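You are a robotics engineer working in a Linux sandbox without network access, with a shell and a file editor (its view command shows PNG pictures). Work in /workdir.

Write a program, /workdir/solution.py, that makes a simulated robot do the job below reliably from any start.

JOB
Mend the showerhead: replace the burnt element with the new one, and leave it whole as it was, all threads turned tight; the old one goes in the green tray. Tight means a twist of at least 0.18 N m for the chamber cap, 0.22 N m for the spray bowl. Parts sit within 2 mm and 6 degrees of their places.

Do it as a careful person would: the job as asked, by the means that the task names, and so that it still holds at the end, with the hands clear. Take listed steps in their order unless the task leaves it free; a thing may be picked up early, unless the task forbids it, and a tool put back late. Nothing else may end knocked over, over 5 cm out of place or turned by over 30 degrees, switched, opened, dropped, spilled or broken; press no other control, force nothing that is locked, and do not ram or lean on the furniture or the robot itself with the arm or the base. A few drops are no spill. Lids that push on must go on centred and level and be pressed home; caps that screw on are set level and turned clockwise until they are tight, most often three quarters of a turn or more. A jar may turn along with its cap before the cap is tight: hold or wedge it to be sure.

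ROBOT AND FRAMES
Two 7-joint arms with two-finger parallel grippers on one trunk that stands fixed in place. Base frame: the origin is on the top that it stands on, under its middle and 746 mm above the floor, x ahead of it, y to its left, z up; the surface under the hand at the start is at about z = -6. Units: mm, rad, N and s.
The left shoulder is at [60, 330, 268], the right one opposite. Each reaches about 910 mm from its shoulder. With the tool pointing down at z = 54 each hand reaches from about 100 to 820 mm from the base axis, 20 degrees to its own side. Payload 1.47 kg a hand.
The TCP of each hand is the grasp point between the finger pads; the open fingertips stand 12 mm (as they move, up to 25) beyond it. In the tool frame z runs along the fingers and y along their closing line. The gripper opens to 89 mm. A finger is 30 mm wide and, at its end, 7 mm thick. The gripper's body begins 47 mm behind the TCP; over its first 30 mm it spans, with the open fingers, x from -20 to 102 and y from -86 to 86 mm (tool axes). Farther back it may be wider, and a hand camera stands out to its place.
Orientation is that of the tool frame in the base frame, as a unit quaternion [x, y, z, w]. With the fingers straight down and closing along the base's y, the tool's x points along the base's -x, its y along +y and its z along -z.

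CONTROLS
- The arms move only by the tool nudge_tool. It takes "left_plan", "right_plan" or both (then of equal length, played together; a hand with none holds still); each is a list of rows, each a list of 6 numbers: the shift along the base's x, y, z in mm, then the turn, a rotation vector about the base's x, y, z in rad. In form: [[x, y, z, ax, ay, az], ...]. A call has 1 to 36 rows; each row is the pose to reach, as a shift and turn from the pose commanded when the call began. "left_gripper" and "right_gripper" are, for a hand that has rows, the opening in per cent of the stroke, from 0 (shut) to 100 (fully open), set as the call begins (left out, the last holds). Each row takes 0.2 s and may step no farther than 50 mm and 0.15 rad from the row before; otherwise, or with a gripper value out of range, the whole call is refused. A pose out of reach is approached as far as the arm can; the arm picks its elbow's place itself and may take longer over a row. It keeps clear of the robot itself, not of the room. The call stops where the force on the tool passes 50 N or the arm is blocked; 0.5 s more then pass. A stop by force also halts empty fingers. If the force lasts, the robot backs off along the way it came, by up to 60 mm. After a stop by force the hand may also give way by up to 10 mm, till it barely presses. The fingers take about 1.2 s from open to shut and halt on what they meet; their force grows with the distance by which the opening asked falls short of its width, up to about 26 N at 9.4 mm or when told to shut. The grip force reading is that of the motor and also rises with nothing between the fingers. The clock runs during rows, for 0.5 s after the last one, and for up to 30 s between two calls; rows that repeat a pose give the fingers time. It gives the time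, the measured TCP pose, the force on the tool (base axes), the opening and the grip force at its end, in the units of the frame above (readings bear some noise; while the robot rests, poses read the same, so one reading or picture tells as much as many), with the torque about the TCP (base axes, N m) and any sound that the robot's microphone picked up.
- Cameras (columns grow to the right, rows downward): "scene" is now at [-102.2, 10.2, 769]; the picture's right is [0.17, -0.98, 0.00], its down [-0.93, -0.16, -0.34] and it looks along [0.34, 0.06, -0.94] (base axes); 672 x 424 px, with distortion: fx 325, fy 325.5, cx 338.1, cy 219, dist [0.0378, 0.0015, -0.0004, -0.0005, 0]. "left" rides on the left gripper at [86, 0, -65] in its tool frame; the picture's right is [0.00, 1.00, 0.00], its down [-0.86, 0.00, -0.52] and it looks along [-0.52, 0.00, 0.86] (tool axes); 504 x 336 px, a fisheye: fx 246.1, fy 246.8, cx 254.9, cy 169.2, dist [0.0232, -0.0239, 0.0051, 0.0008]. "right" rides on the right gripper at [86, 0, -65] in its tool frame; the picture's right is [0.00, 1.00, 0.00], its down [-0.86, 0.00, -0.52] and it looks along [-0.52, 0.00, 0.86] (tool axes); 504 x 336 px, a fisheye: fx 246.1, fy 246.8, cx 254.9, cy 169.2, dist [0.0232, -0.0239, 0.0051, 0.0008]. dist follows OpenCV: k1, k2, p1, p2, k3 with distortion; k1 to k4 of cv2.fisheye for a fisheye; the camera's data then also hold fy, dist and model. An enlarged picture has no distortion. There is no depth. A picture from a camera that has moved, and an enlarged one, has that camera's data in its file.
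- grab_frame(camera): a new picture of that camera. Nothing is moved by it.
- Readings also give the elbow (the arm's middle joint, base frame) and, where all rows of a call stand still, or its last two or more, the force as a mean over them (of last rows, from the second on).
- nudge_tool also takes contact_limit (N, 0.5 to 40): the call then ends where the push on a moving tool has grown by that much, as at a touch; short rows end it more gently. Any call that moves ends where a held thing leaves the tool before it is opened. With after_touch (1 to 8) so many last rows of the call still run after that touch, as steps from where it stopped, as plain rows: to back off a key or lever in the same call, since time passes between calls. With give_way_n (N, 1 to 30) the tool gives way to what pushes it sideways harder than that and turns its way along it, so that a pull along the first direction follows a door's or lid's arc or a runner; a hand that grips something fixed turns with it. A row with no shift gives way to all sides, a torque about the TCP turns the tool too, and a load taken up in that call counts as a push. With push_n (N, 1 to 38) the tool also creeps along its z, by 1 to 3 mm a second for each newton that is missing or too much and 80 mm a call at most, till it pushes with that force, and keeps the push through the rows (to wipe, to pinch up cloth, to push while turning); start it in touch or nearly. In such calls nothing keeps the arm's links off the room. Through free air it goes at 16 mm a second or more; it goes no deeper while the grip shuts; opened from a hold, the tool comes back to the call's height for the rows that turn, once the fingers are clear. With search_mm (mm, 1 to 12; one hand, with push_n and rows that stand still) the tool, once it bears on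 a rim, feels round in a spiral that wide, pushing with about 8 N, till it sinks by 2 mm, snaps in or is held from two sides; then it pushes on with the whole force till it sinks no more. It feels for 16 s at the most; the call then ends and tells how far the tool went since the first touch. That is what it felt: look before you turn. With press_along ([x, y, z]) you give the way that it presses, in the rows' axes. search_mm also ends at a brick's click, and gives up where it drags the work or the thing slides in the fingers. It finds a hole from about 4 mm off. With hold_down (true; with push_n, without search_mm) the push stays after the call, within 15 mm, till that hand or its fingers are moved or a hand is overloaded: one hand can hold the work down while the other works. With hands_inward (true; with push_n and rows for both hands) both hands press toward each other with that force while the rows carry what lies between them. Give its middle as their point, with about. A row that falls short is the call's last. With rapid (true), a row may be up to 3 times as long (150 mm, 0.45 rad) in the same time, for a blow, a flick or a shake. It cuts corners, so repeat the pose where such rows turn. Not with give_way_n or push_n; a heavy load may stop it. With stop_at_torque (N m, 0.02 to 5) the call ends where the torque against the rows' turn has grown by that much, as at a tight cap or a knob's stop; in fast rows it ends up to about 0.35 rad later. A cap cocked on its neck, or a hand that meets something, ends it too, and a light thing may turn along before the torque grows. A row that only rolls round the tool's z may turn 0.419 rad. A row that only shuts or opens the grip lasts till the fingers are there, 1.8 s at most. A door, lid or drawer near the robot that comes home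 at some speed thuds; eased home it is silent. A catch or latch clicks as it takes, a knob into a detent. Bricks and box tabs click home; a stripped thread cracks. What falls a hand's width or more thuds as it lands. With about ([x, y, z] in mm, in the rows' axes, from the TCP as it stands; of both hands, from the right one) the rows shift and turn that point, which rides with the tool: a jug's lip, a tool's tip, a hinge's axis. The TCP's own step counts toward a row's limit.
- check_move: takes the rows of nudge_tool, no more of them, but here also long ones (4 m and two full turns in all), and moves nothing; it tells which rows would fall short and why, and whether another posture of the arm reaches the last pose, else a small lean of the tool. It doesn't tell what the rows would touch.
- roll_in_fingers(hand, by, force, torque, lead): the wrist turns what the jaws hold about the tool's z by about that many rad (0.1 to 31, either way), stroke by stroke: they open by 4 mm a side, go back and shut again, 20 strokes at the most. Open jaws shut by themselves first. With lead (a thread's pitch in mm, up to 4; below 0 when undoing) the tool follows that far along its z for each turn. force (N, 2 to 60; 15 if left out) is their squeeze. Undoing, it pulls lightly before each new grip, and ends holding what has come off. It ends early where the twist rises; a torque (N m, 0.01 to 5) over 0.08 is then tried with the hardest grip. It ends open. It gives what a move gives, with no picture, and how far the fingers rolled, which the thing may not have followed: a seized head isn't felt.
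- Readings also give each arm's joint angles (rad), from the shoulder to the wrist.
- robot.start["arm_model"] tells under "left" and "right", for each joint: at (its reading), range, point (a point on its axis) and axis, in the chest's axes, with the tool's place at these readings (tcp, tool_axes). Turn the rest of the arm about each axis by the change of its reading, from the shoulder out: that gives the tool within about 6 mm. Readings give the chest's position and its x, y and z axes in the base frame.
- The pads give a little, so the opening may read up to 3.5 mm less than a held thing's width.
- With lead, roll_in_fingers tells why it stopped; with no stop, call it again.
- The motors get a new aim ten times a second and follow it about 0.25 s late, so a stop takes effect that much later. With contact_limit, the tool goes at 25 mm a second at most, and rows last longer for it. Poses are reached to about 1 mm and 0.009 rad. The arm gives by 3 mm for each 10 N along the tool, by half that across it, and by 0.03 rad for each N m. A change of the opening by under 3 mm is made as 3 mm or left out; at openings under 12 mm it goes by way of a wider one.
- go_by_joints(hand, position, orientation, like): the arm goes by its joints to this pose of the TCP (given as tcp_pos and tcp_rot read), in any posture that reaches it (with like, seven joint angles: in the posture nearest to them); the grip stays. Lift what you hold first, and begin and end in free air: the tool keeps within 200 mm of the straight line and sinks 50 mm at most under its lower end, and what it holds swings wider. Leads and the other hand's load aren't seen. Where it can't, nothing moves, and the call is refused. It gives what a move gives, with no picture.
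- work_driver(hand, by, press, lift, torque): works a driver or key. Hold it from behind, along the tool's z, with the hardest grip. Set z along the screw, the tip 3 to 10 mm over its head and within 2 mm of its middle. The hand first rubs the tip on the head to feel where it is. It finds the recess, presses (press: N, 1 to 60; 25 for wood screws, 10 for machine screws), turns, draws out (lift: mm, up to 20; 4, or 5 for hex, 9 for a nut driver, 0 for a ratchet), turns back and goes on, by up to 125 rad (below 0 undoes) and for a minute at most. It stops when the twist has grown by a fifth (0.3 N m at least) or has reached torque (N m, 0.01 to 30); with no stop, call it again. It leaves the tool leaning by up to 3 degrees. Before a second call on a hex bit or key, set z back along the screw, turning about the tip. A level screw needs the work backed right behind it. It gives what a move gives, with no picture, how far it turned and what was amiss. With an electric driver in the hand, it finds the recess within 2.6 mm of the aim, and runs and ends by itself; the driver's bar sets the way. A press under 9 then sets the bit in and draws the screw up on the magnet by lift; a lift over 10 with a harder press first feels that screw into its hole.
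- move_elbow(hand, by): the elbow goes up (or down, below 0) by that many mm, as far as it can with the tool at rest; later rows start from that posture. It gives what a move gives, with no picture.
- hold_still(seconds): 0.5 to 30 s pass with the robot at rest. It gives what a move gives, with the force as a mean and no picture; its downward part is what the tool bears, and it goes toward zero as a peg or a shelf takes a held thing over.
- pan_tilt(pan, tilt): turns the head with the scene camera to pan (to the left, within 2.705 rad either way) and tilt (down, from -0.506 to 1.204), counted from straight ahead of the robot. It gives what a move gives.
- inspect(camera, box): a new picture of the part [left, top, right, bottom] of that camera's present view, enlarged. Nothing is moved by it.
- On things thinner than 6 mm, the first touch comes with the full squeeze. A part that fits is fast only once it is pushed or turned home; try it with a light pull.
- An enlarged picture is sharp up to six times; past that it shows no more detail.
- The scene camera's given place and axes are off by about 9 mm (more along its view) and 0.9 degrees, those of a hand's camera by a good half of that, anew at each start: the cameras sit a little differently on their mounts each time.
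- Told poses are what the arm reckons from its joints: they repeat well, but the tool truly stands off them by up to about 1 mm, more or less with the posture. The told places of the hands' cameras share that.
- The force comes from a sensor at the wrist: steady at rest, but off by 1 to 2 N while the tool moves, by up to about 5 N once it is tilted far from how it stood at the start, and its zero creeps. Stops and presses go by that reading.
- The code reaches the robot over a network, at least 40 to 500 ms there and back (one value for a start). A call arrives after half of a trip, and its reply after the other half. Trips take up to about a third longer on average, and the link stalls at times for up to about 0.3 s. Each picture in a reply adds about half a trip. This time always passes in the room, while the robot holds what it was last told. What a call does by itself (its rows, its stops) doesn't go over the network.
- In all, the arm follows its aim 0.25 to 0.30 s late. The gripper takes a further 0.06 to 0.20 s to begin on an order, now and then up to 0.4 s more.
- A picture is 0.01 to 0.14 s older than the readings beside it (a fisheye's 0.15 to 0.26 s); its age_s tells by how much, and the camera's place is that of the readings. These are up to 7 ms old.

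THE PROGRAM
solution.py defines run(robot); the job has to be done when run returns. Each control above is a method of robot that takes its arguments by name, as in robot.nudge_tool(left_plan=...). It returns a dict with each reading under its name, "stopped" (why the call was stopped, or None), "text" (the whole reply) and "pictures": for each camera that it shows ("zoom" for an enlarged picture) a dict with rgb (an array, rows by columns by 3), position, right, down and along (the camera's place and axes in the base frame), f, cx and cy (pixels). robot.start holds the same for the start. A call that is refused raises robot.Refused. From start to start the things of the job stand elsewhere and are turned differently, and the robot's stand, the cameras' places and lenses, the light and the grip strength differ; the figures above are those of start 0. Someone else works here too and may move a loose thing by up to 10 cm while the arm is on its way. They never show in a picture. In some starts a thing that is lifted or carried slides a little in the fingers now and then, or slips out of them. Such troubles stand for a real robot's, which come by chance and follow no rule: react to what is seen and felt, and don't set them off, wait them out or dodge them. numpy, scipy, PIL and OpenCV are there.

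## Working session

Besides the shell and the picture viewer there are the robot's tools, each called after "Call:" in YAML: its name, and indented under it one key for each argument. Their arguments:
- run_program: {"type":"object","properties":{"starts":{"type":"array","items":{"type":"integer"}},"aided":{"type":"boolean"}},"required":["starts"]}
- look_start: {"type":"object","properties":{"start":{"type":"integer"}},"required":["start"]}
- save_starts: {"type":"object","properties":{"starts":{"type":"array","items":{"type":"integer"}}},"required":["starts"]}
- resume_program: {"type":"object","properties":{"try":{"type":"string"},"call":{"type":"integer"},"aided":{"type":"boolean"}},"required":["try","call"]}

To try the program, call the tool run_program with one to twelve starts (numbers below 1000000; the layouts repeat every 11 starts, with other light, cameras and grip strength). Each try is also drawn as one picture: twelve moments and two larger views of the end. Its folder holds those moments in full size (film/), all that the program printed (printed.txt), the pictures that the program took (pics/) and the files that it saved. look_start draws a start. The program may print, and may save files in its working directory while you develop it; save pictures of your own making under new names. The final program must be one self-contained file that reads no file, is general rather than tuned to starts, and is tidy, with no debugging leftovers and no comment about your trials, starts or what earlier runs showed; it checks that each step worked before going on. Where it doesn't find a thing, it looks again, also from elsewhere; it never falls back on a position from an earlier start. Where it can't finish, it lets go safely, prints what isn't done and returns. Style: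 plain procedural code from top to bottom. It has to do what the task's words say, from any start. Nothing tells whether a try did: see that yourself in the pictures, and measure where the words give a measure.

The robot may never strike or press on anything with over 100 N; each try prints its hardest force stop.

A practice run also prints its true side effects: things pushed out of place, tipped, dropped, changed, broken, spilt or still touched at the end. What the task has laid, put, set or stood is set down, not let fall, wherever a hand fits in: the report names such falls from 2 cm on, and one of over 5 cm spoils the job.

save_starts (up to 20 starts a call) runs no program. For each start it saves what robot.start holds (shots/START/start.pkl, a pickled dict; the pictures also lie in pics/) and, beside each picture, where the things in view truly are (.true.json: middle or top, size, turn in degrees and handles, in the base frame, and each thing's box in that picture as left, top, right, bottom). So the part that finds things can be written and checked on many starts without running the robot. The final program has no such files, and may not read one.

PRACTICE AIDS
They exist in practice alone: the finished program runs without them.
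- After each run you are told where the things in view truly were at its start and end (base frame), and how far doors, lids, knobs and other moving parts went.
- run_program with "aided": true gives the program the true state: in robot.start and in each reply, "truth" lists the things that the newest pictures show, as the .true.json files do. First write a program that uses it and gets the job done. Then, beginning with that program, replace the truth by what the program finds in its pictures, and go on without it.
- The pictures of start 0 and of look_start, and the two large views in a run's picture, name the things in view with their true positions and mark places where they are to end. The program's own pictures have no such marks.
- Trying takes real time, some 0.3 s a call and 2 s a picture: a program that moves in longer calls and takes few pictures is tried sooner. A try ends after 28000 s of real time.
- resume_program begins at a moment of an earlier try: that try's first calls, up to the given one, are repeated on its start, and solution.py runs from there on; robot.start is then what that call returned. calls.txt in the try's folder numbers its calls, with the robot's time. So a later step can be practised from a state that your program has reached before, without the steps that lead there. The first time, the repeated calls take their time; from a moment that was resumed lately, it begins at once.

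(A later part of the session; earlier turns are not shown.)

View /tmp/w.png

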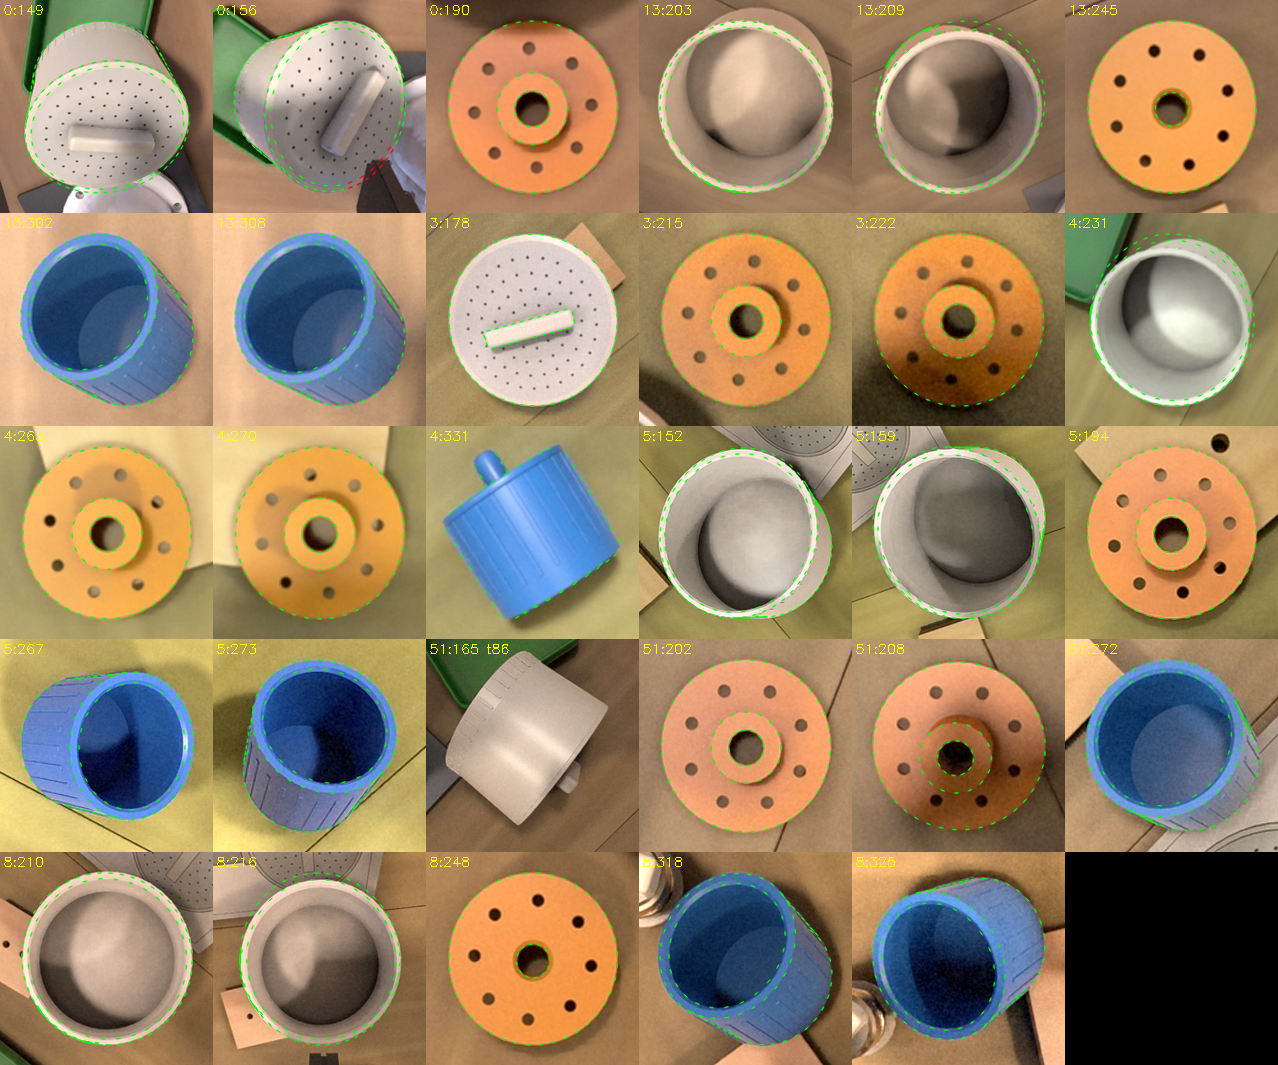

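```bash
cd /workdir && wc -l src/*.py dev/*.py && cat src/00_head.py src/10_geometry.py src/20_shapes.py
```

```text
    20 src/00_head.py
    78 src/10_geometry.py
    91 src/20_shapes.py
   126 src/30_arm.py
   403 src/40_plan.py
   183 src/50_motion.py
   218 src/60_edges.py
   404 src/70_looking.py
   173 src/80_handling.py
   134 src/83_threads.py
    74 src/86_holding.py
   102 src/90_job.py
     6 dev/build.py
    21 dev/collect.py
    76 dev/dbg.py
    35 dev/drop.py
    22 dev/e1.py
    38 dev/e10.py
    26 dev/e11.py
    31 dev/e12.py
    19 dev/e13.py
    19 dev/e14.py
    27 dev/e2.py
    16 dev/e3.py
    16 dev/e4.py
    24 dev/e5.py
    16 dev/e6.py
    10 dev/e7.py
    30 dev/e8.py
    35 dev/e9.py
     7 dev/ed.py
    13 dev/f0.py
    15 dev/f1.py
    13 dev/f2.py
  1825 dev/good_031.py
    51 dev/kin0.py
    19 dev/layouts.py
    67 dev/lib0.py
    31 dev/m1.py
     6 dev/only_survey.py
    32 dev/ov.py
    31 dev/ov2.py
    18 dev/p1.py
     1 dev/plan.py
    14 dev/sheet.py
    52 dev/stub.py
    15 dev/t1.py
    25 dev/t2.py
     4 dev/t3.py
    16 dev/t4.py
   131 dev/tmp.py
    10 dev/v0.py
    20 dev/v1.py
    23 dev/v10.py
    10 dev/v11.py
    17 dev/v2.py
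    31 dev/v3.py
    31 dev/v4.py
    18 dev/v5.py
    14 dev/v6.py
    14 dev/v7.py
    13 dev/v8.py
    12 dev/v9.py
    47 dev/vlib.py
  5119 total
"""Replace the burnt element of an electric showerhead.

One hand holds the body by its pipe. The other takes off the spray bowl, the baffle disc and
the chamber cap, stands the burnt element in the tray, plugs in the new one and puts the parts
back. Things are found by fitting the edges of simple shapes to the pictures.

Units are mm, rad and N. A pose is a 4 x 4 matrix in the base frame.
"""
from heapq import heappop, heappush
from itertools import islice, product
from types import SimpleNamespace

import cv2
import numpy as np
from scipy.optimize import least_squares
from scipy.spatial import ConvexHull
from scipy.spatial.distance import cdist
from scipy.spatial.transform import Rotation


# ---------------------------------------------------------------- geometry

DOWN = np.diag([1.0, -1.0, -1.0])


def wrap(angle, period=2 * np.pi):
    return (angle + period / 2) % period - period / 2


def unit(v):
    return v / np.maximum(np.linalg.norm(v, axis=-1, keepdims=True), 1e-9)


def rot_z(angle):
    a = np.asarray(angle, float)
    c, s, o = np.cos(a), np.sin(a), np.zeros_like(a)
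    return np.stack([c, -s, o, s, c, o, o, o, o + 1], -1).reshape(a.shape + (3, 3))


def rot_y(angle):
    a = np.asarray(angle, float)
    c, s, o = np.cos(a), np.sin(a), np.zeros_like(a)
    return np.stack([c, o, s, o, o + 1, o, -s, o, c], -1).reshape(a.shape + (3, 3))


def frame(position=(0, 0, 0), axes=np.eye(3)):
    T = np.eye(4)
    T[:3, :3], T[:3, 3] = axes, position
    return T


def upright(x, y, z, yaw=0.0):
    return frame((x, y, z), rot_z(yaw))


def from_step(step):
    """Frame from a shift and a rotation vector."""
    return frame(step[:3], Rotation.from_rotvec(step[3:]).as_matrix())


def to_step(T):
    return np.r_[T[:3, 3], Rotation.from_matrix(T[:3, :3]).as_rotvec()]


def step_between(A, B):
    """The shift and turn, in base axes, that lead from pose A to pose B."""
    return np.r_[B[:3, 3] - A[:3, 3], Rotation.from_matrix(B[:3, :3] @ A[:3, :3].T).as_rotvec()]


def stepped(T, step):
    return frame(T[:3, 3] + step[:3], Rotation.from_rotvec(step[3:]).as_matrix() @ T[:3, :3])


def raised(T, height):
    return frame((0, 0, height)) @ T


def apply(T, points):
    return np.asarray(points, float) @ T[:3, :3].T + T[:3, 3]


def yaw_of(T):
    return np.arctan2(T[1, 0], T[0, 0])


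def tilt_of(T):
    return np.arccos(np.clip(T[2, 2], -1, 1))


def lies(T):
    return tilt_of(T) > 1


def apart(A, B):
    """Level distance between two poses."""
    return np.linalg.norm(A[:2, 3] - B[:2, 3])


# ---------------------------------------------------------------- shapes

def drum(radius, low, high):
    return SimpleNamespace(at=upright(0, 0, (low + high) / 2), round=True,
                           half=np.array([radius, radius, (high - low) / 2]))


def brick(length, width, low, high):
    return SimpleNamespace(at=upright(0, 0, (low + high) / 2), round=False,
                           half=np.array([length / 2, width / 2, (high - low) / 2]))


def moved(T, solid):
    return SimpleNamespace(at=T @ solid.at, round=solid.round, half=solid.half)


def distance_to(solids, points):
    """Distance from each point to the nearest of the solids, below zero inside one."""
    nearest = np.full(points.shape[:-1], np.inf)
    for solid in solids:
        p = np.abs((points - solid.at[:3, 3]) @ solid.at[:3, :3])
        if solid.round:
            beyond = np.stack([np.hypot(p[..., 0], p[..., 1]), p[..., 2]], -1) - solid.half[1:]
        else:
            beyond = p - solid.half
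        outside = np.linalg.norm(np.maximum(beyond, 0), axis=-1)
        nearest = np.minimum(nearest, outside + np.minimum(beyond.max(-1), 0))
    return nearest


# A thing's own frame lies under its middle as it stands. Its x runs along the body's pipe, the
# bowl's rib, the element's tab and the tray's length, and toward the back of the leaflet.
PIPE = frame((0, 0, 24.5), rot_y(np.pi / 2))
PAGE = frame((-95, 0, 3), rot_y(0.524))
TRAY_FLOOR = 4.0
ELEMENT = [brick(2, 19, 0, 9), drum(16, 9, 12), drum(13.5, 12, 44), brick(22, 12, 44, 62)]
SOLIDS = {
    'body': [drum(54, 0, 44), drum(50, 44, 55), drum(22, 55, 62), moved(PIPE, drum(11, 54, 131))],
    'bowl': [drum(59, 0, 75), brick(60, 12, 75, 89)],
    'cap': [drum(26, 0, 43), drum(5, 43, 55)],
    'disc': [drum(28, 0, 3), drum(11, 3, 17)],
    'old element': ELEMENT,
    'new element': ELEMENT,
    'tray': [brick(130, 100, 0, 28)],
    'block': [brick(60, 60, 0, 14)],
    'leaflet': [moved(PAGE @ frame((3, 0, 0)), brick(6, 420, 0, 300)),
                moved(frame((95, 0, 0), rot_y(-0.14)), brick(6, 420, 0, 265))],
}

# For each part: the height of its seat on the body, how far it must rise to come well clear of the rest,
# the height of the TCP that grips it, how far it can slide in that grip, the width gripped, its weight,
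# and whether it is round.
PARTS = {
    'bowl': SimpleNamespace(seat=45, clear=88, grip=102, slide=12, width=12, weight=1.3, round=False),
    'disc': SimpleNamespace(seat=95, clear=32, grip=29.5, slide=12, width=22, weight=0.1, round=True),
    'cap': SimpleNamespace(seat=52, clear=72, grip=40, slide=28, width=52, weight=0.3, round=True),
    'old element': SimpleNamespace(seat=27, clear=55, grip=72.5, slide=14, width=12, weight=0.4, round=False),
    'new element': SimpleNamespace(seat=27, clear=55, grip=72.5, slide=14, width=12, weight=0.4, round=False),
}

# For a part that has fallen: the heights at which it may stand and the tilts in which it may lie, and
# where it can be gripped as it lies: how far from its axis, how high on it, and the width there.
FALLEN = {
    'bowl': SimpleNamespace(heights=[0, 17, 34, 51, 68], tilts=[2.85, np.pi], offset=56, waist=5, width=8),
    'disc': SimpleNamespace(heights=range(0, 110, 18), tilts=[2.4, np.pi], offset=0, waist=0, width=56),
    'cap': SimpleNamespace(heights=[0, 19, 38, 57], tilts=[1.57, 2.63], offset=0, waist=3, width=52),
    'old element': SimpleNamespace(heights=[0, 31], tilts=[1.66], offset=0, waist=31, width=27),
    'new element': SimpleNamespace(heights=[0, 31], tilts=[1.66], offset=0, waist=31, width=27),
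}
TIGHT_TWIST = {'cap': 0.29, 'bowl': 0.35}
THREAD_PITCH = 4.0


def solids_of(things, but=()):
    return [moved(T, solid) for name, T in things.items() if name not in but for solid in SOLIDS[name]]


def middle_of(name, T):
    """Where the middle of a thing at this pose is, seen from above."""
    return apply(T, (0, 0, max(solid.at[2, 3] + solid.half[2] for solid in SOLIDS[name]) / 2))[:2]


def surface_points(name):
    """Points round the rims and the waist of each of a thing's solids."""
    a = np.linspace(0, 2 * np.pi, 16, endpoint=False)
    ring = np.c_[np.cos(a), np.sin(a)]
    square = ring / np.abs(ring).max(1, keepdims=True)
    return np.vstack([apply(s.at, np.c_[ring if s.round else square, np.full(len(a), level)] * s.half)
                      for s in SOLIDS[name] for level in ((-1, 0, 1) if s.half[2] > 20 else (-1, 1))])
```

```bash
cd /workdir && cat src/30_arm.py src/40_plan.py
```

```text
# ---------------------------------------------------------------- model of the arms

HANDS = ('left', 'right')
OTHER = {'left': 'right', 'right': 'left'}
SHOULDER = {'left': np.array([60.0, 330, 268]), 'right': np.array([60.0, -330, 268])}
JOINT_SENSE = {'left': np.array([-1.0, 1, -1, 1, -1, 1, -1]), 'right': np.ones(7)}
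JOINT_LOW = np.array([-3.054, -2.024, -3.054, -0.052, -3.054, -1.658, -3.054])
JOINT_HIGH = np.array([3.054, 2.059, 3.054, 3.159, 3.054, 3.106, 3.054])
UPPER_ARM = np.array([52.5, 0, 293])
FOREARM = np.array([-77.5, 0, 342.5])
WRIST_TO_TCP = np.array([-76, 0, 246.8])
ROLL_LIMIT = 2.7
TRUNK = [drum(48, 0, 100), moved(upright(-14, 0, 0), brick(172, 52, 96, 122)),
         moved(frame((-15, 0, 120), rot_y(-0.196)), brick(38, 38, 0, 620))]
ARM_FEET = [moved(upright(*SHOULDER[hand][:2], 0), solid) for hand in HANDS
            for solid in (drum(64, -10, 30), drum(50, 30, 200),
                          moved(upright(-25, 0, 0), brick(170, 136, -10, 6)))]
UNDER_ROBOT = list(product((-40, 115), (-390, 390)))

# Balls (x, y, z, radius) that cover each link of the right arm, from the shoulder to the tool.
LINK_BALLS = [np.array(balls, float) for balls in (
    [(0, -15, 0, 62), (0, 65, 0, 63), (0, 65, 80, 63), (0, 55, 140, 63), (0, 0, 150, 58)],
    [(10, 0, 220, 58), (52, 25, 293, 58)],
    [(0, -65, 0, 55), (-50, -55, 60, 55), (-77, -10, 130, 53), (-77, 0, 200, 51)],
    [(0, -15, -100, 48), (0, -55, -55, 38), (0, -55, 0, 43)],
    [(0, 15, 0, 47), (-76, 0, 0, 45), (-76, 0, 60, 45)],
    [(0, 0, -130, 45), (0, 20, -90, 35), (0, -20, -90, 35), (55, 0, -88, 24), (90, 0, -70, 24)])]
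NEAR_SHOULDER, PAST_WRIST, FINGERS = slice(0, 6), slice(13, None), slice(-6, None)


def link_frames(hand, postures):
    """Origins and axes of the links, the tool last, for each of the postures."""
    q = np.atleast_2d(postures).T
    shoulder = np.tile(SHOULDER[hand], (q.shape[1], 1))
    R2 = rot_z(q[0]) @ rot_y(q[1])
    R3 = R2 @ rot_z(q[2])
    R4 = R3 @ rot_y(q[3])
    R5 = R4 @ rot_z(q[4])
    R6 = R5 @ rot_y(q[5])
    elbow = shoulder + R3 @ UPPER_ARM
    wrist = elbow + R4 @ FOREARM
    return [(shoulder, R2), (shoulder, R3), (elbow, R4), (wrist, R5), (wrist, R6),
            (wrist + R6 @ WRIST_TO_TCP, R6 @ rot_z(q[6] + np.pi))]


def tool_poses(hand, postures):
    return [frame(p, R) for p, R in zip(*link_frames(hand, postures)[-1])]


def tool_balls(opening):
    fingers = [(0, side * (opening / 2 + y), z, radius) for side in (1, -1)
               for y, z, radius in ((2, 8, 14), (9, -18, 17), (22, -45, 22))]
    return np.vstack([LINK_BALLS[-1], fingers])


def arm_balls(hand, postures, opening):
    """Centres (posture, ball, xyz) and radii of the balls that cover an arm."""
    balls = LINK_BALLS[:-1] + [tool_balls(opening)]
    mirror = np.array([1, JOINT_SENSE[hand][0], 1])
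    centres = [origin[:, None] + np.einsum('nij,bj->nbi', R, link[:, :3] * mirror)
               for (origin, R), link in zip(link_frames(hand, postures), balls)]
    return np.concatenate(centres, 1), np.vstack(balls)[:, 3]


def solve_postures(hand, position, axes, q7, wrist=1, shoulder=1):
    """Postures for tool poses, given the last joint and the two branches; NaN out of reach."""
    R6 = axes @ rot_z(np.pi - q7)
    span = position - R6 @ WRIST_TO_TCP - SHOULDER[hand]
    upper, fore = np.linalg.norm(UPPER_ARM), np.linalg.norm(FOREARM)
    straight = np.arctan2(UPPER_ARM[0], UPPER_ARM[2]) - np.arctan2(FOREARM[0], FOREARM[2])
    with np.errstate(invalid='ignore'):
        q4 = straight + np.arccos(((span ** 2).sum(1) - upper ** 2 - fore ** 2) / (2 * upper * fore))
        span4, span6 = rot_y(-q4) @ UPPER_ARM + FOREARM, np.einsum('nji,nj->ni', R6, span)
        bend = np.arccos(span4[:, 2] / np.hypot(span6[:, 0], span6[:, 2]))
    q6 = wrap(-wrist * bend - np.arctan2(span6[:, 0], span6[:, 2]))
    span5 = np.einsum('nij,nj->ni', rot_y(q6), span6)
    q5 = wrap(np.arctan2(0, span4[:, 0]) - np.arctan2(span5[:, 1], span5[:, 0]))
    R3 = R6 @ rot_y(-q6) @ rot_z(-q5) @ rot_y(-q4)
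    side = np.where(R3[:, 2, 0] < 0, shoulder, -shoulder)
    q1 = np.arctan2(side * R3[:, 1, 2], side * R3[:, 0, 2])
    q2 = side * np.arccos(np.clip(R3[:, 2, 2], -1, 1))
    q3 = np.arctan2(side * R3[:, 2, 1], -side * R3[:, 2, 0])
    return np.c_[q1, q2, q3, q4, q5, q6, q7]


def joint_room(postures):
    """Each posture's least distance from the end of a joint's range."""
    return np.nan_to_num(np.minimum(postures - JOINT_LOW, JOINT_HIGH - postures).min(-1), nan=-1)


def postures_for(hand, T, count):
    """Postures within the joints' ranges that put the tool at a pose."""
    found = np.vstack([solve_postures(hand, T[:3, 3], T[:3, :3], np.linspace(-3, 3, count), *branches)
                       for branches in product((1, -1), repeat=2)])
    return found[joint_room(found) > 0]


# A station is a pose of the tool with its closing line level: x, y, z, roll and pitch. Roll turns it
# about the vertical, from where the camera is farthest from the shoulder, pitch about the closing line.

def bearing_of(hand, position):
    offset = np.asarray(position)[..., :2] - SHOULDER[hand][:2]
    return np.arctan2(offset[..., 1], offset[..., 0])


def station_of(hand, T):
    azimuth = np.arctan2(T[0, 1], -T[1, 1])
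    return np.r_[T[:3, 3], wrap(azimuth - bearing_of(hand, T[:3, 3])), np.arctan2(T[2, 0], -T[2, 2])]


def axes_at(hand, stations):
    return rot_z(bearing_of(hand, stations) + stations[..., 3]) @ DOWN @ rot_y(stations[..., 4])


def pose_at(hand, station):
    return frame(station[:3], axes_at(hand, station))


def above(station, height):
    return station + (0, 0, height, 0, 0)


def usual_postures(hand, stations):
    """The postures at these stations that have the elbow on top."""
    stations = np.atleast_2d(stations)
    return solve_postures(hand, stations[:, :3], axes_at(hand, stations), -stations[:, 3])
# ---------------------------------------------------------------- planning

WIDE_GAP = 22.0
HOLD_OPENING = 40.0
LOOK_HEIGHT = 60.0
FINGER_PLAY = 20.0
FINGER_LENGTH = 25.0
ANY_WAY = 16
ROLLS = np.linspace(-ROLL_LIMIT, ROLL_LIMIT, 15)
STROKES = np.arange(6)[:, None] + np.arange(10)


def ball_gaps(centres, radii, other_centres, other_radii):
    """Gap between each posture of one arm and each posture of the other."""
    d = cdist(centres.reshape(-1, 3), other_centres.reshape(-1, 3))
    d = (d.reshape(-1, *other_centres.shape[:2]) - other_radii).min(2)
    return (d.reshape(*centres.shape[:2], -1) - radii[:, None]).min(1)


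def room_gaps(w, hand, postures, opening, solids):
    """For each posture the arm's gap to the solids, the table, the trunk and itself."""
    centres, radii = arm_balls(hand, np.nan_to_num(postures), opening)
    gaps = distance_to(solids + TRUNK, centres) - radii
    far, near = centres[:, PAST_WRIST], centres[:, NEAR_SHOULDER]
    own = (np.linalg.norm(far[:, :, None] - near[:, None], axis=-1) - radii[NEAR_SHOULDER]).min(2)
    own = np.minimum(own, distance_to(ARM_FEET, far)) - radii[PAST_WRIST]
    above = (centres[..., 2] - radii - w.table)[:, :FINGERS.start] + 8
    # By swinging its elbow aside the arm gets a little nearer to its foot than in one plane.
    both = np.vstack([postures, w.posture[hand]])
    *room, present = np.minimum(joint_room(both - [0, 0, 0, 0.15, 0, 0, 0]) - 0.03, 2.85 - np.abs(both[:, 6]))
    return np.where(np.array(room) > min(0, present - 0.05), np.c_[gaps, own, above].min(1), -np.inf)


def present_balls(w, hand):
    return arm_balls(hand, w.posture[hand], w.opening[hand])


def load_pose(w, hand):
    return w.pose[hand] @ w.load[hand].in_tool


def with_loads(w, hands):
    """The poses of the things that stand, and of those in these hands."""
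    return {**{w.load[hand].name: load_pose(w, hand) for hand in hands if hand in w.load}, **w.things}


def arm_gaps(w, hand, postures, opening, but=()):
    """For each posture the arm's gap to everything known but the things named."""
    centres, radii = present_balls(w, hand)
    unknown = [solid for solid in w.unknown if (distance_to([solid], centres) - radii).min() > 3]
    gaps = room_gaps(w, hand, postures, opening, solids_of(with_loads(w, [OTHER[hand]]), but) + unknown)
    balls = arm_balls(hand, np.nan_to_num(postures), opening)
    return np.minimum(gaps, ball_gaps(*balls, *present_balls(w, OTHER[hand]))[:, 0])


def load_gaps(w, points, other_arm):
    """Gap from each set of points on a load to everything known and to the other arm's balls."""
    centres, radii = other_arm
    to_arm = (cdist(points.reshape(-1, 3), centres[0]) - radii).min(1).reshape(points.shape[:-1])
    return np.minimum(distance_to(solids_of(w.things) + TRUNK + ARM_FEET, points), to_arm).min(-1)


def through(corners, longest_step):
    """Points along a chain of corners, in steps no longer than given for each coordinate."""
    legs = [np.linspace(a, b, 2 + int(np.max(np.abs(b - a) / longest_step)))
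            for a, b in zip(corners, corners[1:])]
    return np.vstack(legs)


def passing_gap(w, hand, postures):
    """The least gap of the arm and its load, which may slide down in the fingers, in these postures.
    While a thing is lost, the fingers keep high enough to pass over it."""
    floor = w.table + 35 + 100 * bool(w.lost)
    tips = link_frames(hand, np.nan_to_num(postures))[-1][0]
    gap = min(arm_gaps(w, hand, postures, w.opening[hand]).min(), tips[:, 2].min() - floor)
    if hand in w.load and gap > 0:
        points = apply(w.load[hand].in_tool, surface_points(w.load[hand].name))
        points = np.array([apply(T, points) for T in tool_poses(hand, postures)])
        points = np.hstack([points, points - (0, 0, PARTS[w.load[hand].name].slide)])
        least = min(load_gaps(w, points, present_balls(w, OTHER[hand])).min(), points[..., 2].min() - w.table)
        gap = min(gap, least + 8)
    return gap


def route_gap(w, hand, corners):
    return passing_gap(w, hand, usual_postures(hand, through(corners, [15, 15, 15, 0.15, 0.1])))


def climb_gap(w, hand, station, top):
    """The least gap on the way straight up from a station, as far as that way narrows."""
    gap = route_gap(w, hand, [station, above(station, top - station[2])])
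    return gap if gap < route_gap(w, hand, [station, station]) - 1 else np.inf


def plan_routes(w, hand, start, goal):
    """Lists of stations that lead up, across and down from start to goal, the low and roomy ones first."""
    across = unit(np.r_[start[1] - goal[1], goal[0] - start[0]])
    halfway = (start[3:] + goal[3:]) / 2
    attitudes = (halfway, start[3:], goal[3:], (start[3], goal[4]), (goal[3], start[4]), (0, 0))
    climbs = {top: min(climb_gap(w, hand, end, top) for end in (start, goal))
              for top in max(start[2], goal[2]) + np.array([0, 20, 45, 80, 130, 200, 280])}
    options = sorted((top + abs(aside) / 2 + 8 * timing, top, aside, timing, False) for top, aside, timing in
                     product(climbs, (0, 70, -70, 160, -160, 280, -280), range(len(attitudes))))
    least_gap = 8 if hand in w.load else 3
    while options:
        cost, top, aside, timing, checked = heappop(options)
        first, last = above(start, top - start[2]), above(goal, top - goal[2])
        via = np.r_[(first + last)[:2] / 2 + aside * across, top, attitudes[timing]]
        corners = [first, via, last] if aside or timing else [first, last]
        if checked:
            yield [start] + corners + [goal]
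        elif climbs[top] > least_gap:
            gap = min(route_gap(w, hand, corners), climbs[top] + 8)
            if gap > least_gap:
                heappush(options, (cost + 15 * max(0, WIDE_GAP - gap), top, aside, timing, True))


def nearest_posture(hand, T, like):
    postures = postures_for(hand, T, 300)
    return postures[np.linalg.norm(postures - like, axis=1).argmin()] if len(postures) else None


def plan_swing(w, hand, goal):
    """Postures that lead from the present one to the goal by the joints, and their least gap."""
    start, chance = w.posture[hand], np.random.default_rng(0)
    vias = [nearest_posture(hand, raised(tool_poses(hand, end)[0], rise), end)
            for rise in (80, 160, 260) for end in (start, goal)]
    vias = [via for via in vias if via is not None] + [(start + goal) / 2]
    vias += [np.clip(via + chance.normal(0, 0.4, 7), JOINT_LOW + 0.1, JOINT_HIGH - 0.1)
             for _ in range(25) for via in vias]
    wanted = min(WIDE_GAP, passing_gap(w, hand, np.array([start, goal]))) - 2
    best, widest = None, -np.inf
    for corners in [[start, goal]] + [[start, via, goal] for via in vias]:
        gap = passing_gap(w, hand, through(corners, 0.04))
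        if gap > widest:
            best, widest = corners, gap
        if gap >= wanted:
            break
    return best if widest >= np.clip(wanted, -3, 10 if hand in w.load else 5) else None


def stations_round(hand, T, tool_on_thing, ways):
    """Stations that put the tool so on a thing at pose T, for so many ways to turn it on its axis."""
    return np.array([station_of(hand, T @ upright(0, 0, 0, 2 * np.pi * way / ways) @ tool_on_thing)
                     for way in range(ways)])


def is_barred(w, stations):
    """Which of the stations are much like one that the arm has failed to reach."""
    steps = np.atleast_2d(stations)[:, None] - np.reshape(w.barred, (-1, 5))
    return (np.abs(steps) < (8, 8, 8, 0.3, 0.1)).all(2).any(1)


def roomiest(w, hand, stations, opening, but=(), favour_first=0):
    """The station with room on the way down to it that takes the least rolling, and its gap."""
    heights = np.linspace(0, LOOK_HEIGHT, 4)
    postures = usual_postures(hand, [above(*pair) for pair in product(stations, heights)])
    gaps = arm_gaps(w, hand, postures, opening, but).reshape(len(stations), -1).min(1)
    gaps[is_barred(w, stations)] = -np.inf
    roll = stations[:, 3]
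    merit = np.minimum(gaps, WIDE_GAP) - np.abs(roll + w.posture[hand][6]) - 1.2 * np.abs(roll)
    merit[0] += favour_first
    return stations[merit.argmax()], gaps[merit.argmax()]


def grips_for(name):
    """Ways to grip a part, the plainest first: the tool's pose on it and the width gripped."""
    part = PARTS[name]
    if 'element' not in name:
        return [(frame((0, 0, part.grip), DOWN), part.width)]
    grips = []
    for pitch, (turn, width) in product((0, 0.3, -0.3, 0.55, -0.55), ((0, 12), (np.pi / 2, 22))):
        # The tool leans about its fingertips' lower corner, which so stays clear of the coil.
        corner = np.array([-15 * np.sign(pitch), 0, FINGER_LENGTH])
        on_tab = frame((corner[0] * (1 - abs(pitch)), 0, part.grip - FINGER_LENGTH), DOWN @ rot_y(pitch))
        grips.append((upright(0, 0, 0, turn) @ on_tab @ frame(-corner), width))
    return grips


def tray_stations(w, hand, in_tool, opening):
    """Sets of stations that lay an element in the tray so that it sinks toward the middle, the flattest first."""
    rim, balls, ways = apply(w.things['tray'], EDGES['tray'][0][:, :3]), tool_balls(opening), []
    for pitch, offset in product((1.2, 0.9, 0.6, 0.3, 0, -0.3, -0.6), (0, 20, -20)):
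        tool = frame(axes=DOWN @ rot_y(pitch))
        part = tool @ in_tool
        lowest = apply(part, surface_points('old element'))[:, 2].min()
        on_floor = frame(-np.r_[part[:2, 3] + 28 * unit(part[:2, 2]), lowest]) @ tool
        stations = stations_round(hand, w.things['tray'] @ upright(offset, 0, TRAY_FLOOR), on_floor, ANY_WAY)
        free = [(cdist(rim, apply(pose_at(hand, station), balls[:, :3])) - balls[:, 3]).min() > 3
                for station in stations]
        if 0.25 < tilt_of(part) < 1.7 and any(free):
            ways.append((abs(offset) / 50 - tilt_of(part), stations[free]))
    return [stations for _, stations in sorted(ways, key=lambda way: way[0])]


def plan_tray(w, hand, in_tool, opening):
    """The station and gap for laying an element in the tray: the flattest way that has room enough."""
    best = None, -np.inf
    for stations in tray_stations(w, hand, in_tool, opening):
        station, gap = roomiest(w, hand, stations, opening, ['tray'])
        if gap > best[1]:
            best = station, gap
        if gap > WIDE_GAP - 4:
            break
    return best


def seat_of(w, name):
    return w.things['body'] @ upright(0, 0, PARTS[name].seat, w.seat_yaw.get(name, np.pi / 2))


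def onward_gap(w, hand, name, tool_on_thing, opening):
    """The gap that the hand will have where an element that it grips in this way has to go."""
    if name == 'old element':
        return plan_tray(w, hand, np.linalg.inv(tool_on_thing), opening)[1]
    stations = stations_round(hand, seat_of(w, name), tool_on_thing, 2)
    return roomiest(w, hand, stations, opening, w.mounted + ['body'])[1]


def lying_stations(w, hand, name):
    """Stations that grip a part that has fallen over from straight above, closing across its axis."""
    T, fallen, stations = w.things[name], FALLEN[name], []
    turns = np.linspace(0, 2 * np.pi, 2 if tilt_of(T) < 3 else ANY_WAY, endpoint=False)
    for turn, side in product(turns, (1, -1)):
        axes = rot_z(np.arctan2(T[1, 2], T[0, 2]) + turn) @ DOWN
        x, y, z = apply(T, (0, 0, fallen.waist)) + side * fallen.offset * axes[:, 1]
        stations.append(station_of(hand, frame((x, y, max(z - 12, w.table + 3) + FINGER_LENGTH), axes)))
    return np.array(stations)


def plan_grip(w, hand, name, but=()):
    """The station, width and gap of the hand's best grip on a part."""
    T, best = w.things[name], None
    but = [name, *but] + (w.mounted + ['body']) * (name in w.mounted)
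    for rank, (tool_on_thing, width) in enumerate([(None, FALLEN[name].width)] if lies(T) else grips_for(name)):
        if lies(T):
            stations = lying_stations(w, hand, name)
        else:
            stations = stations_round(hand, T, tool_on_thing, ANY_WAY if PARTS[name].round else 2)
        station, gap = roomiest(w, hand, stations, width + FINGER_PLAY, but)
        if 'element' in name and not lies(T) and not w.load and (best is None or min(gap, 16) - rank > best.merit):
            gap = min(gap, onward_gap(w, hand, name, tool_on_thing, width + FINGER_PLAY))
        merit = min(gap, 16) - rank
        if best is None or merit > best.merit:
            best = SimpleNamespace(station=station, width=width, gap=gap, merit=merit)
    if best.gap <= 3 and is_astray(w, name, T) and 'body' not in but:
        # Whether the fingers fit in beside what the part has fallen on is left to their touch.
        return plan_grip(w, hand, name, w.mounted + ['body', 'tray', 'block'])
    return best


def plan_offers(w, hand):
    """Postures that hold the load upright in free air, where the other hand has room to take it; the best first."""
    load, options = w.load[hand], []
    for x, y, z, yaw in product((170, 240), (-110, 0, 110), (170, 260, 350, 440), np.radians(range(0, 360, 30))):
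        postures = postures_for(hand, upright(x, y, z, yaw) @ np.linalg.inv(load.in_tool), 24)
        postures = postures[joint_room(postures) > 0.2]
        if len(postures):
            gaps = arm_gaps(w, hand, postures, load.width + FINGER_PLAY)
            merit = np.minimum(gaps, 45) - 3 * np.abs(postures - w.posture[hand]).sum(1) - 0.05 * z
            if gaps[merit.argmax()] > WIDE_GAP:
                options.append((merit.max(), postures[merit.argmax()]))
    for _, posture in sorted(options, key=lambda option: -option[0]):
        then = SimpleNamespace(**vars(w))
        then.posture = {**w.posture, hand: posture}
        then.things = {**w.things, load.name: tool_poses(hand, posture)[0] @ load.in_tool}
        way = plan_grip(then, OTHER[hand], load.name)
        if way.gap > 3 and not round(way.station[4], 2) and joint_room(usual_postures(OTHER[hand], above(way.station, 130))) > 0:
            yield posture


def hold_pose(body, out, side):
    """Tool pose on the pipe, leaning out from the bowl and to one side, its tips just off the table."""
    past_axis = (21 - (HOLD_OPENING / 2 + 6) * abs(np.sin(side))) / np.cos(side) - 15 * np.sin(out)
    lean = from_step([108, 0, PIPE[2, 3], side, 0, 0]) @ frame(axes=rot_y(out))
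    return body @ lean @ frame((0, 0, FINGER_LENGTH - min(past_axis / np.cos(out), 14)), DOWN)


def plan_hold(w, worker, body, errands):
    """The roomiest way to hold the body at this pose while the worker turns above it; None if none."""
    holder, solids = OTHER[worker], solids_of(w.things, but=w.mounted + ['body'])
    heights = [w.table + PARTS[name].seat + PARTS[name].grip for name in ('cap', 'bowl')] + [220]
    turning = usual_postures(worker, [(*body[:2, 3], z, roll, 0) for roll, z in product(ROLLS, heights)])
    turning_gaps = room_gaps(w, worker, turning, 70, solids).reshape(len(ROLLS), -1).min(1)
    if turning_gaps[STROKES].min(1).max() < 5:
        return None
    sweep, best = arm_balls(worker, np.nan_to_num(turning), 70), None
    solids.append(moved(body, drum(50, 45, 220)))
    arms_cross = body[:3, 0] @ unit(SHOULDER[worker] - SHOULDER[holder])
    ill_suited = 10 * (2 - len(errands)) + 10 * max(arms_cross, 0)
    for out, side in product(np.radians([10, 20, 30]), np.radians([0, -15, 15, -30, 30])):
        postures = postures_for(holder, hold_pose(body, out, side), 40)
        postures = postures[(joint_room(postures) > 0.12) & (np.abs(postures[:, 2]) < 1.3)
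                            & (np.abs(postures[:, 4]) < 1.6) & (postures[:, 5] > 0.25)]
        gaps = room_gaps(w, holder, postures, HOLD_OPENING, solids)
        postures, gaps = postures[gaps > 5], gaps[gaps > 5]
        if not len(postures):
            continue
        balls = arm_balls(holder, postures, HOLD_OPENING)
        between = ball_gaps(*balls, *sweep).reshape(len(postures), len(ROLLS), -1).min(2)
        gaps = np.minimum(np.minimum(between, turning_gaps)[:, STROKES].min(2), gaps[:, None])
        blocked = sum(ball_gaps(*balls, *errand).max(1) < WIDE_GAP for errand in errands)
        backward = np.maximum(np.abs(postures[:, 0]) - 1.4, 0)
        awkward = 3 * np.abs(postures[:, 2]) + 20 * backward + 5 * abs(side) + 6 * blocked + ill_suited
        merit = np.minimum(gaps, WIDE_GAP) + 0.02 * gaps - awkward[:, None]
        i, j = np.unravel_index(merit.argmax(), merit.shape)
        if gaps[i, j] > 5 and (best is None or merit[i, j] > best.merit):
            best = SimpleNamespace(merit=merit[i, j], gap=gaps[i, j], lean=(out, side), posture=postures[i],
                                   rolls=ROLLS[STROKES[j, [0, -1]]])
    return best


def plan_shift(w, hand, goal, margin):
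    """Stations for sliding the whole showerhead by its rib toward the goal, and the share of the way they make."""
    start, together = w.things['body'], w.mounted + ['body']
    step = step_between(start, goal)
    way = [upright(*(start[:3, 3] + s[:3]), yaw_of(start) + s[5])
           for s in through([0 * step, step], [8, 8, 8, 1, 1, 0.06])]
    rib = np.linalg.inv(start) @ w.things['bowl']
    points = np.vstack([surface_points('body'), apply(rib, surface_points('bowl'))])
    solids = solids_of(w.things, together)
    gaps = distance_to(solids + TRUNK + ARM_FEET, np.array([apply(T, points) for T in way])).min(1)
    free, best = gaps > min(margin, gaps[0] - 1), None
    for first in stations_round(hand, w.things['bowl'], grips_for('bowl')[0][0], 2):
        on_body = np.linalg.inv(start) @ pose_at(hand, first)
        stations = np.array([station_of(hand, T @ on_body) for T in way])
        stations[:, 3] = np.unwrap(stations[:, 3])
        postures = usual_postures(hand, np.vstack([stations, above(stations, LOOK_HEIGHT)]))
        gaps = arm_gaps(w, hand, postures, 32, together).reshape(2, -1).min(0)
        count = int(np.cumprod(free & (gaps > margin / 2) & ~is_barred(w, stations)).sum())
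        merit = 30 * count + gaps[:count].min(initial=WIDE_GAP) - np.abs(stations[:, 3]).max()
        if best is None or merit > best.merit:
            best = SimpleNamespace(merit=merit, stations=stations[:count], share=count / len(way),
                                   station=first, width=PARTS['bowl'].width, gap=gaps[0])
    return best


def errands_of(w, hand):
    """Balls of the arm's free postures at the new element and at the tray, for those that it reaches."""
    grips = [tool_on_thing for tool_on_thing, _ in grips_for('new element')[:6]]
    stations = {'new element': [stations_round(hand, w.things['new element'], T, 2) for T in grips],
                'tray': tray_stations(w, hand, np.linalg.inv(grips[0]), 36)}
    errands = []
    for name in stations:
        postures = usual_postures(hand, np.vstack(stations[name]))
        gaps = room_gaps(w, hand, postures, 36, solids_of(w.things, w.mounted + ['body', name]))
        free = (gaps > 5) & (postures[:, 3] > 0.8)
        if free.any():
            errands.append(arm_balls(hand, postures[free][::1 + free.sum() // 12], 36))
    return errands


def inside_table(w, spots):
    """How far the spots lie within the part of the table that is known: that between what stands on it."""
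    feet = np.vstack([apply(T, surface_points(thing)) for thing, T in w.things.items()])
    hull = ConvexHull(np.vstack([feet[feet[:, 2] < w.table + 10, :2], UNDER_ROBOT])).equations
    return -(spots @ hull[:, :2].T + hull[:, 2]).max(-1)


def plan_site(w, reluctance):
    """Choose the hand that works, where the showerhead stands meanwhile, and how it is held."""
    home = w.things['body']
    errands = {hand: errands_of(w, hand) for hand in HANDS}
    shifts = [reach * np.array([np.cos(a), np.sin(a)]) for reach in (35, 70, 110, 160)
              for a in np.radians(range(0, 360, 30))]
    sites = [(0.03 * np.linalg.norm(shift) + 3 * abs(turn), shift, turn)
             for shift, turn in product([np.zeros(2)] + shifts, np.radians(range(-120, 121, 15)))]
    best = None
    for cost, shift, turn in sorted(sites, key=lambda site: site[0]):
        cost += reluctance * (cost > 0)
        if (best is not None and best.merit > WIDE_GAP - 2 - cost) or (cost and 'bowl' not in w.mounted):
            break
        body = upright(*(home[:2, 3] + shift), w.table, yaw_of(home) + turn)
        if cost and (inside_table(w, body[:2, 3]) < 15
                     or all(plan_shift(w, hand, body, 12).share < 1 for hand in HANDS)):
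            continue
        for worker in HANDS:
            hold = plan_hold(w, worker, body, errands[worker])
            if hold and (best is None or hold.merit - cost > best.merit):
                best = SimpleNamespace(merit=hold.merit - cost, body=body, hold=hold, worker=worker, away=cost > 0)
    return best


def free_spots(w, name):
    """Poses for a part on bare table, well apart and the best first."""
    radius, worker = max(solid.half[0] for solid in SOLIDS[name]), w.site.worker
    body = w.things['body'][:2, 3]
    spots = body + np.array(list(product(range(-450, 451, 15), repeat=2)))
    spots = spots[inside_table(w, spots) > radius / 2]
    points = np.stack([np.c_[spots, np.full(len(spots), w.table + z)] for z in (5, 50, 100, 160)], 1)
    holder = arm_balls(OTHER[worker], w.site.hold.posture, HOLD_OPENING)
    room = np.minimum(load_gaps(w, points, holder), distance_to(TRUNK, points).min(1) - 30) - radius
    spots, room = spots[room > 15], room[room > 15]
    stations = [(*spot, w.table + 100, roll, 0) for spot, roll in product(spots, (-1.5, 0, 1.5))]
    postures = usual_postures(worker, np.reshape(stations, (-1, 5)))
    arm_room = np.clip(arm_gaps(w, worker, postures, 70), 0, 40).reshape(-1, 3).mean(1)
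    stretch = np.abs(np.linalg.norm(spots - SHOULDER[worker][:2], axis=1) - 350)
    merit = np.minimum(room, 50) + arm_room - 0.1 * np.linalg.norm(spots - body, axis=1) - 0.003 * stretch ** 2
    chosen = []
    for spot in spots[np.argsort(-merit)]:
        if all(np.linalg.norm(spot - other) > 60 for other in chosen):
            chosen.append(spot)
    return [upright(*spot, w.table) for spot in chosen[:10]]
```

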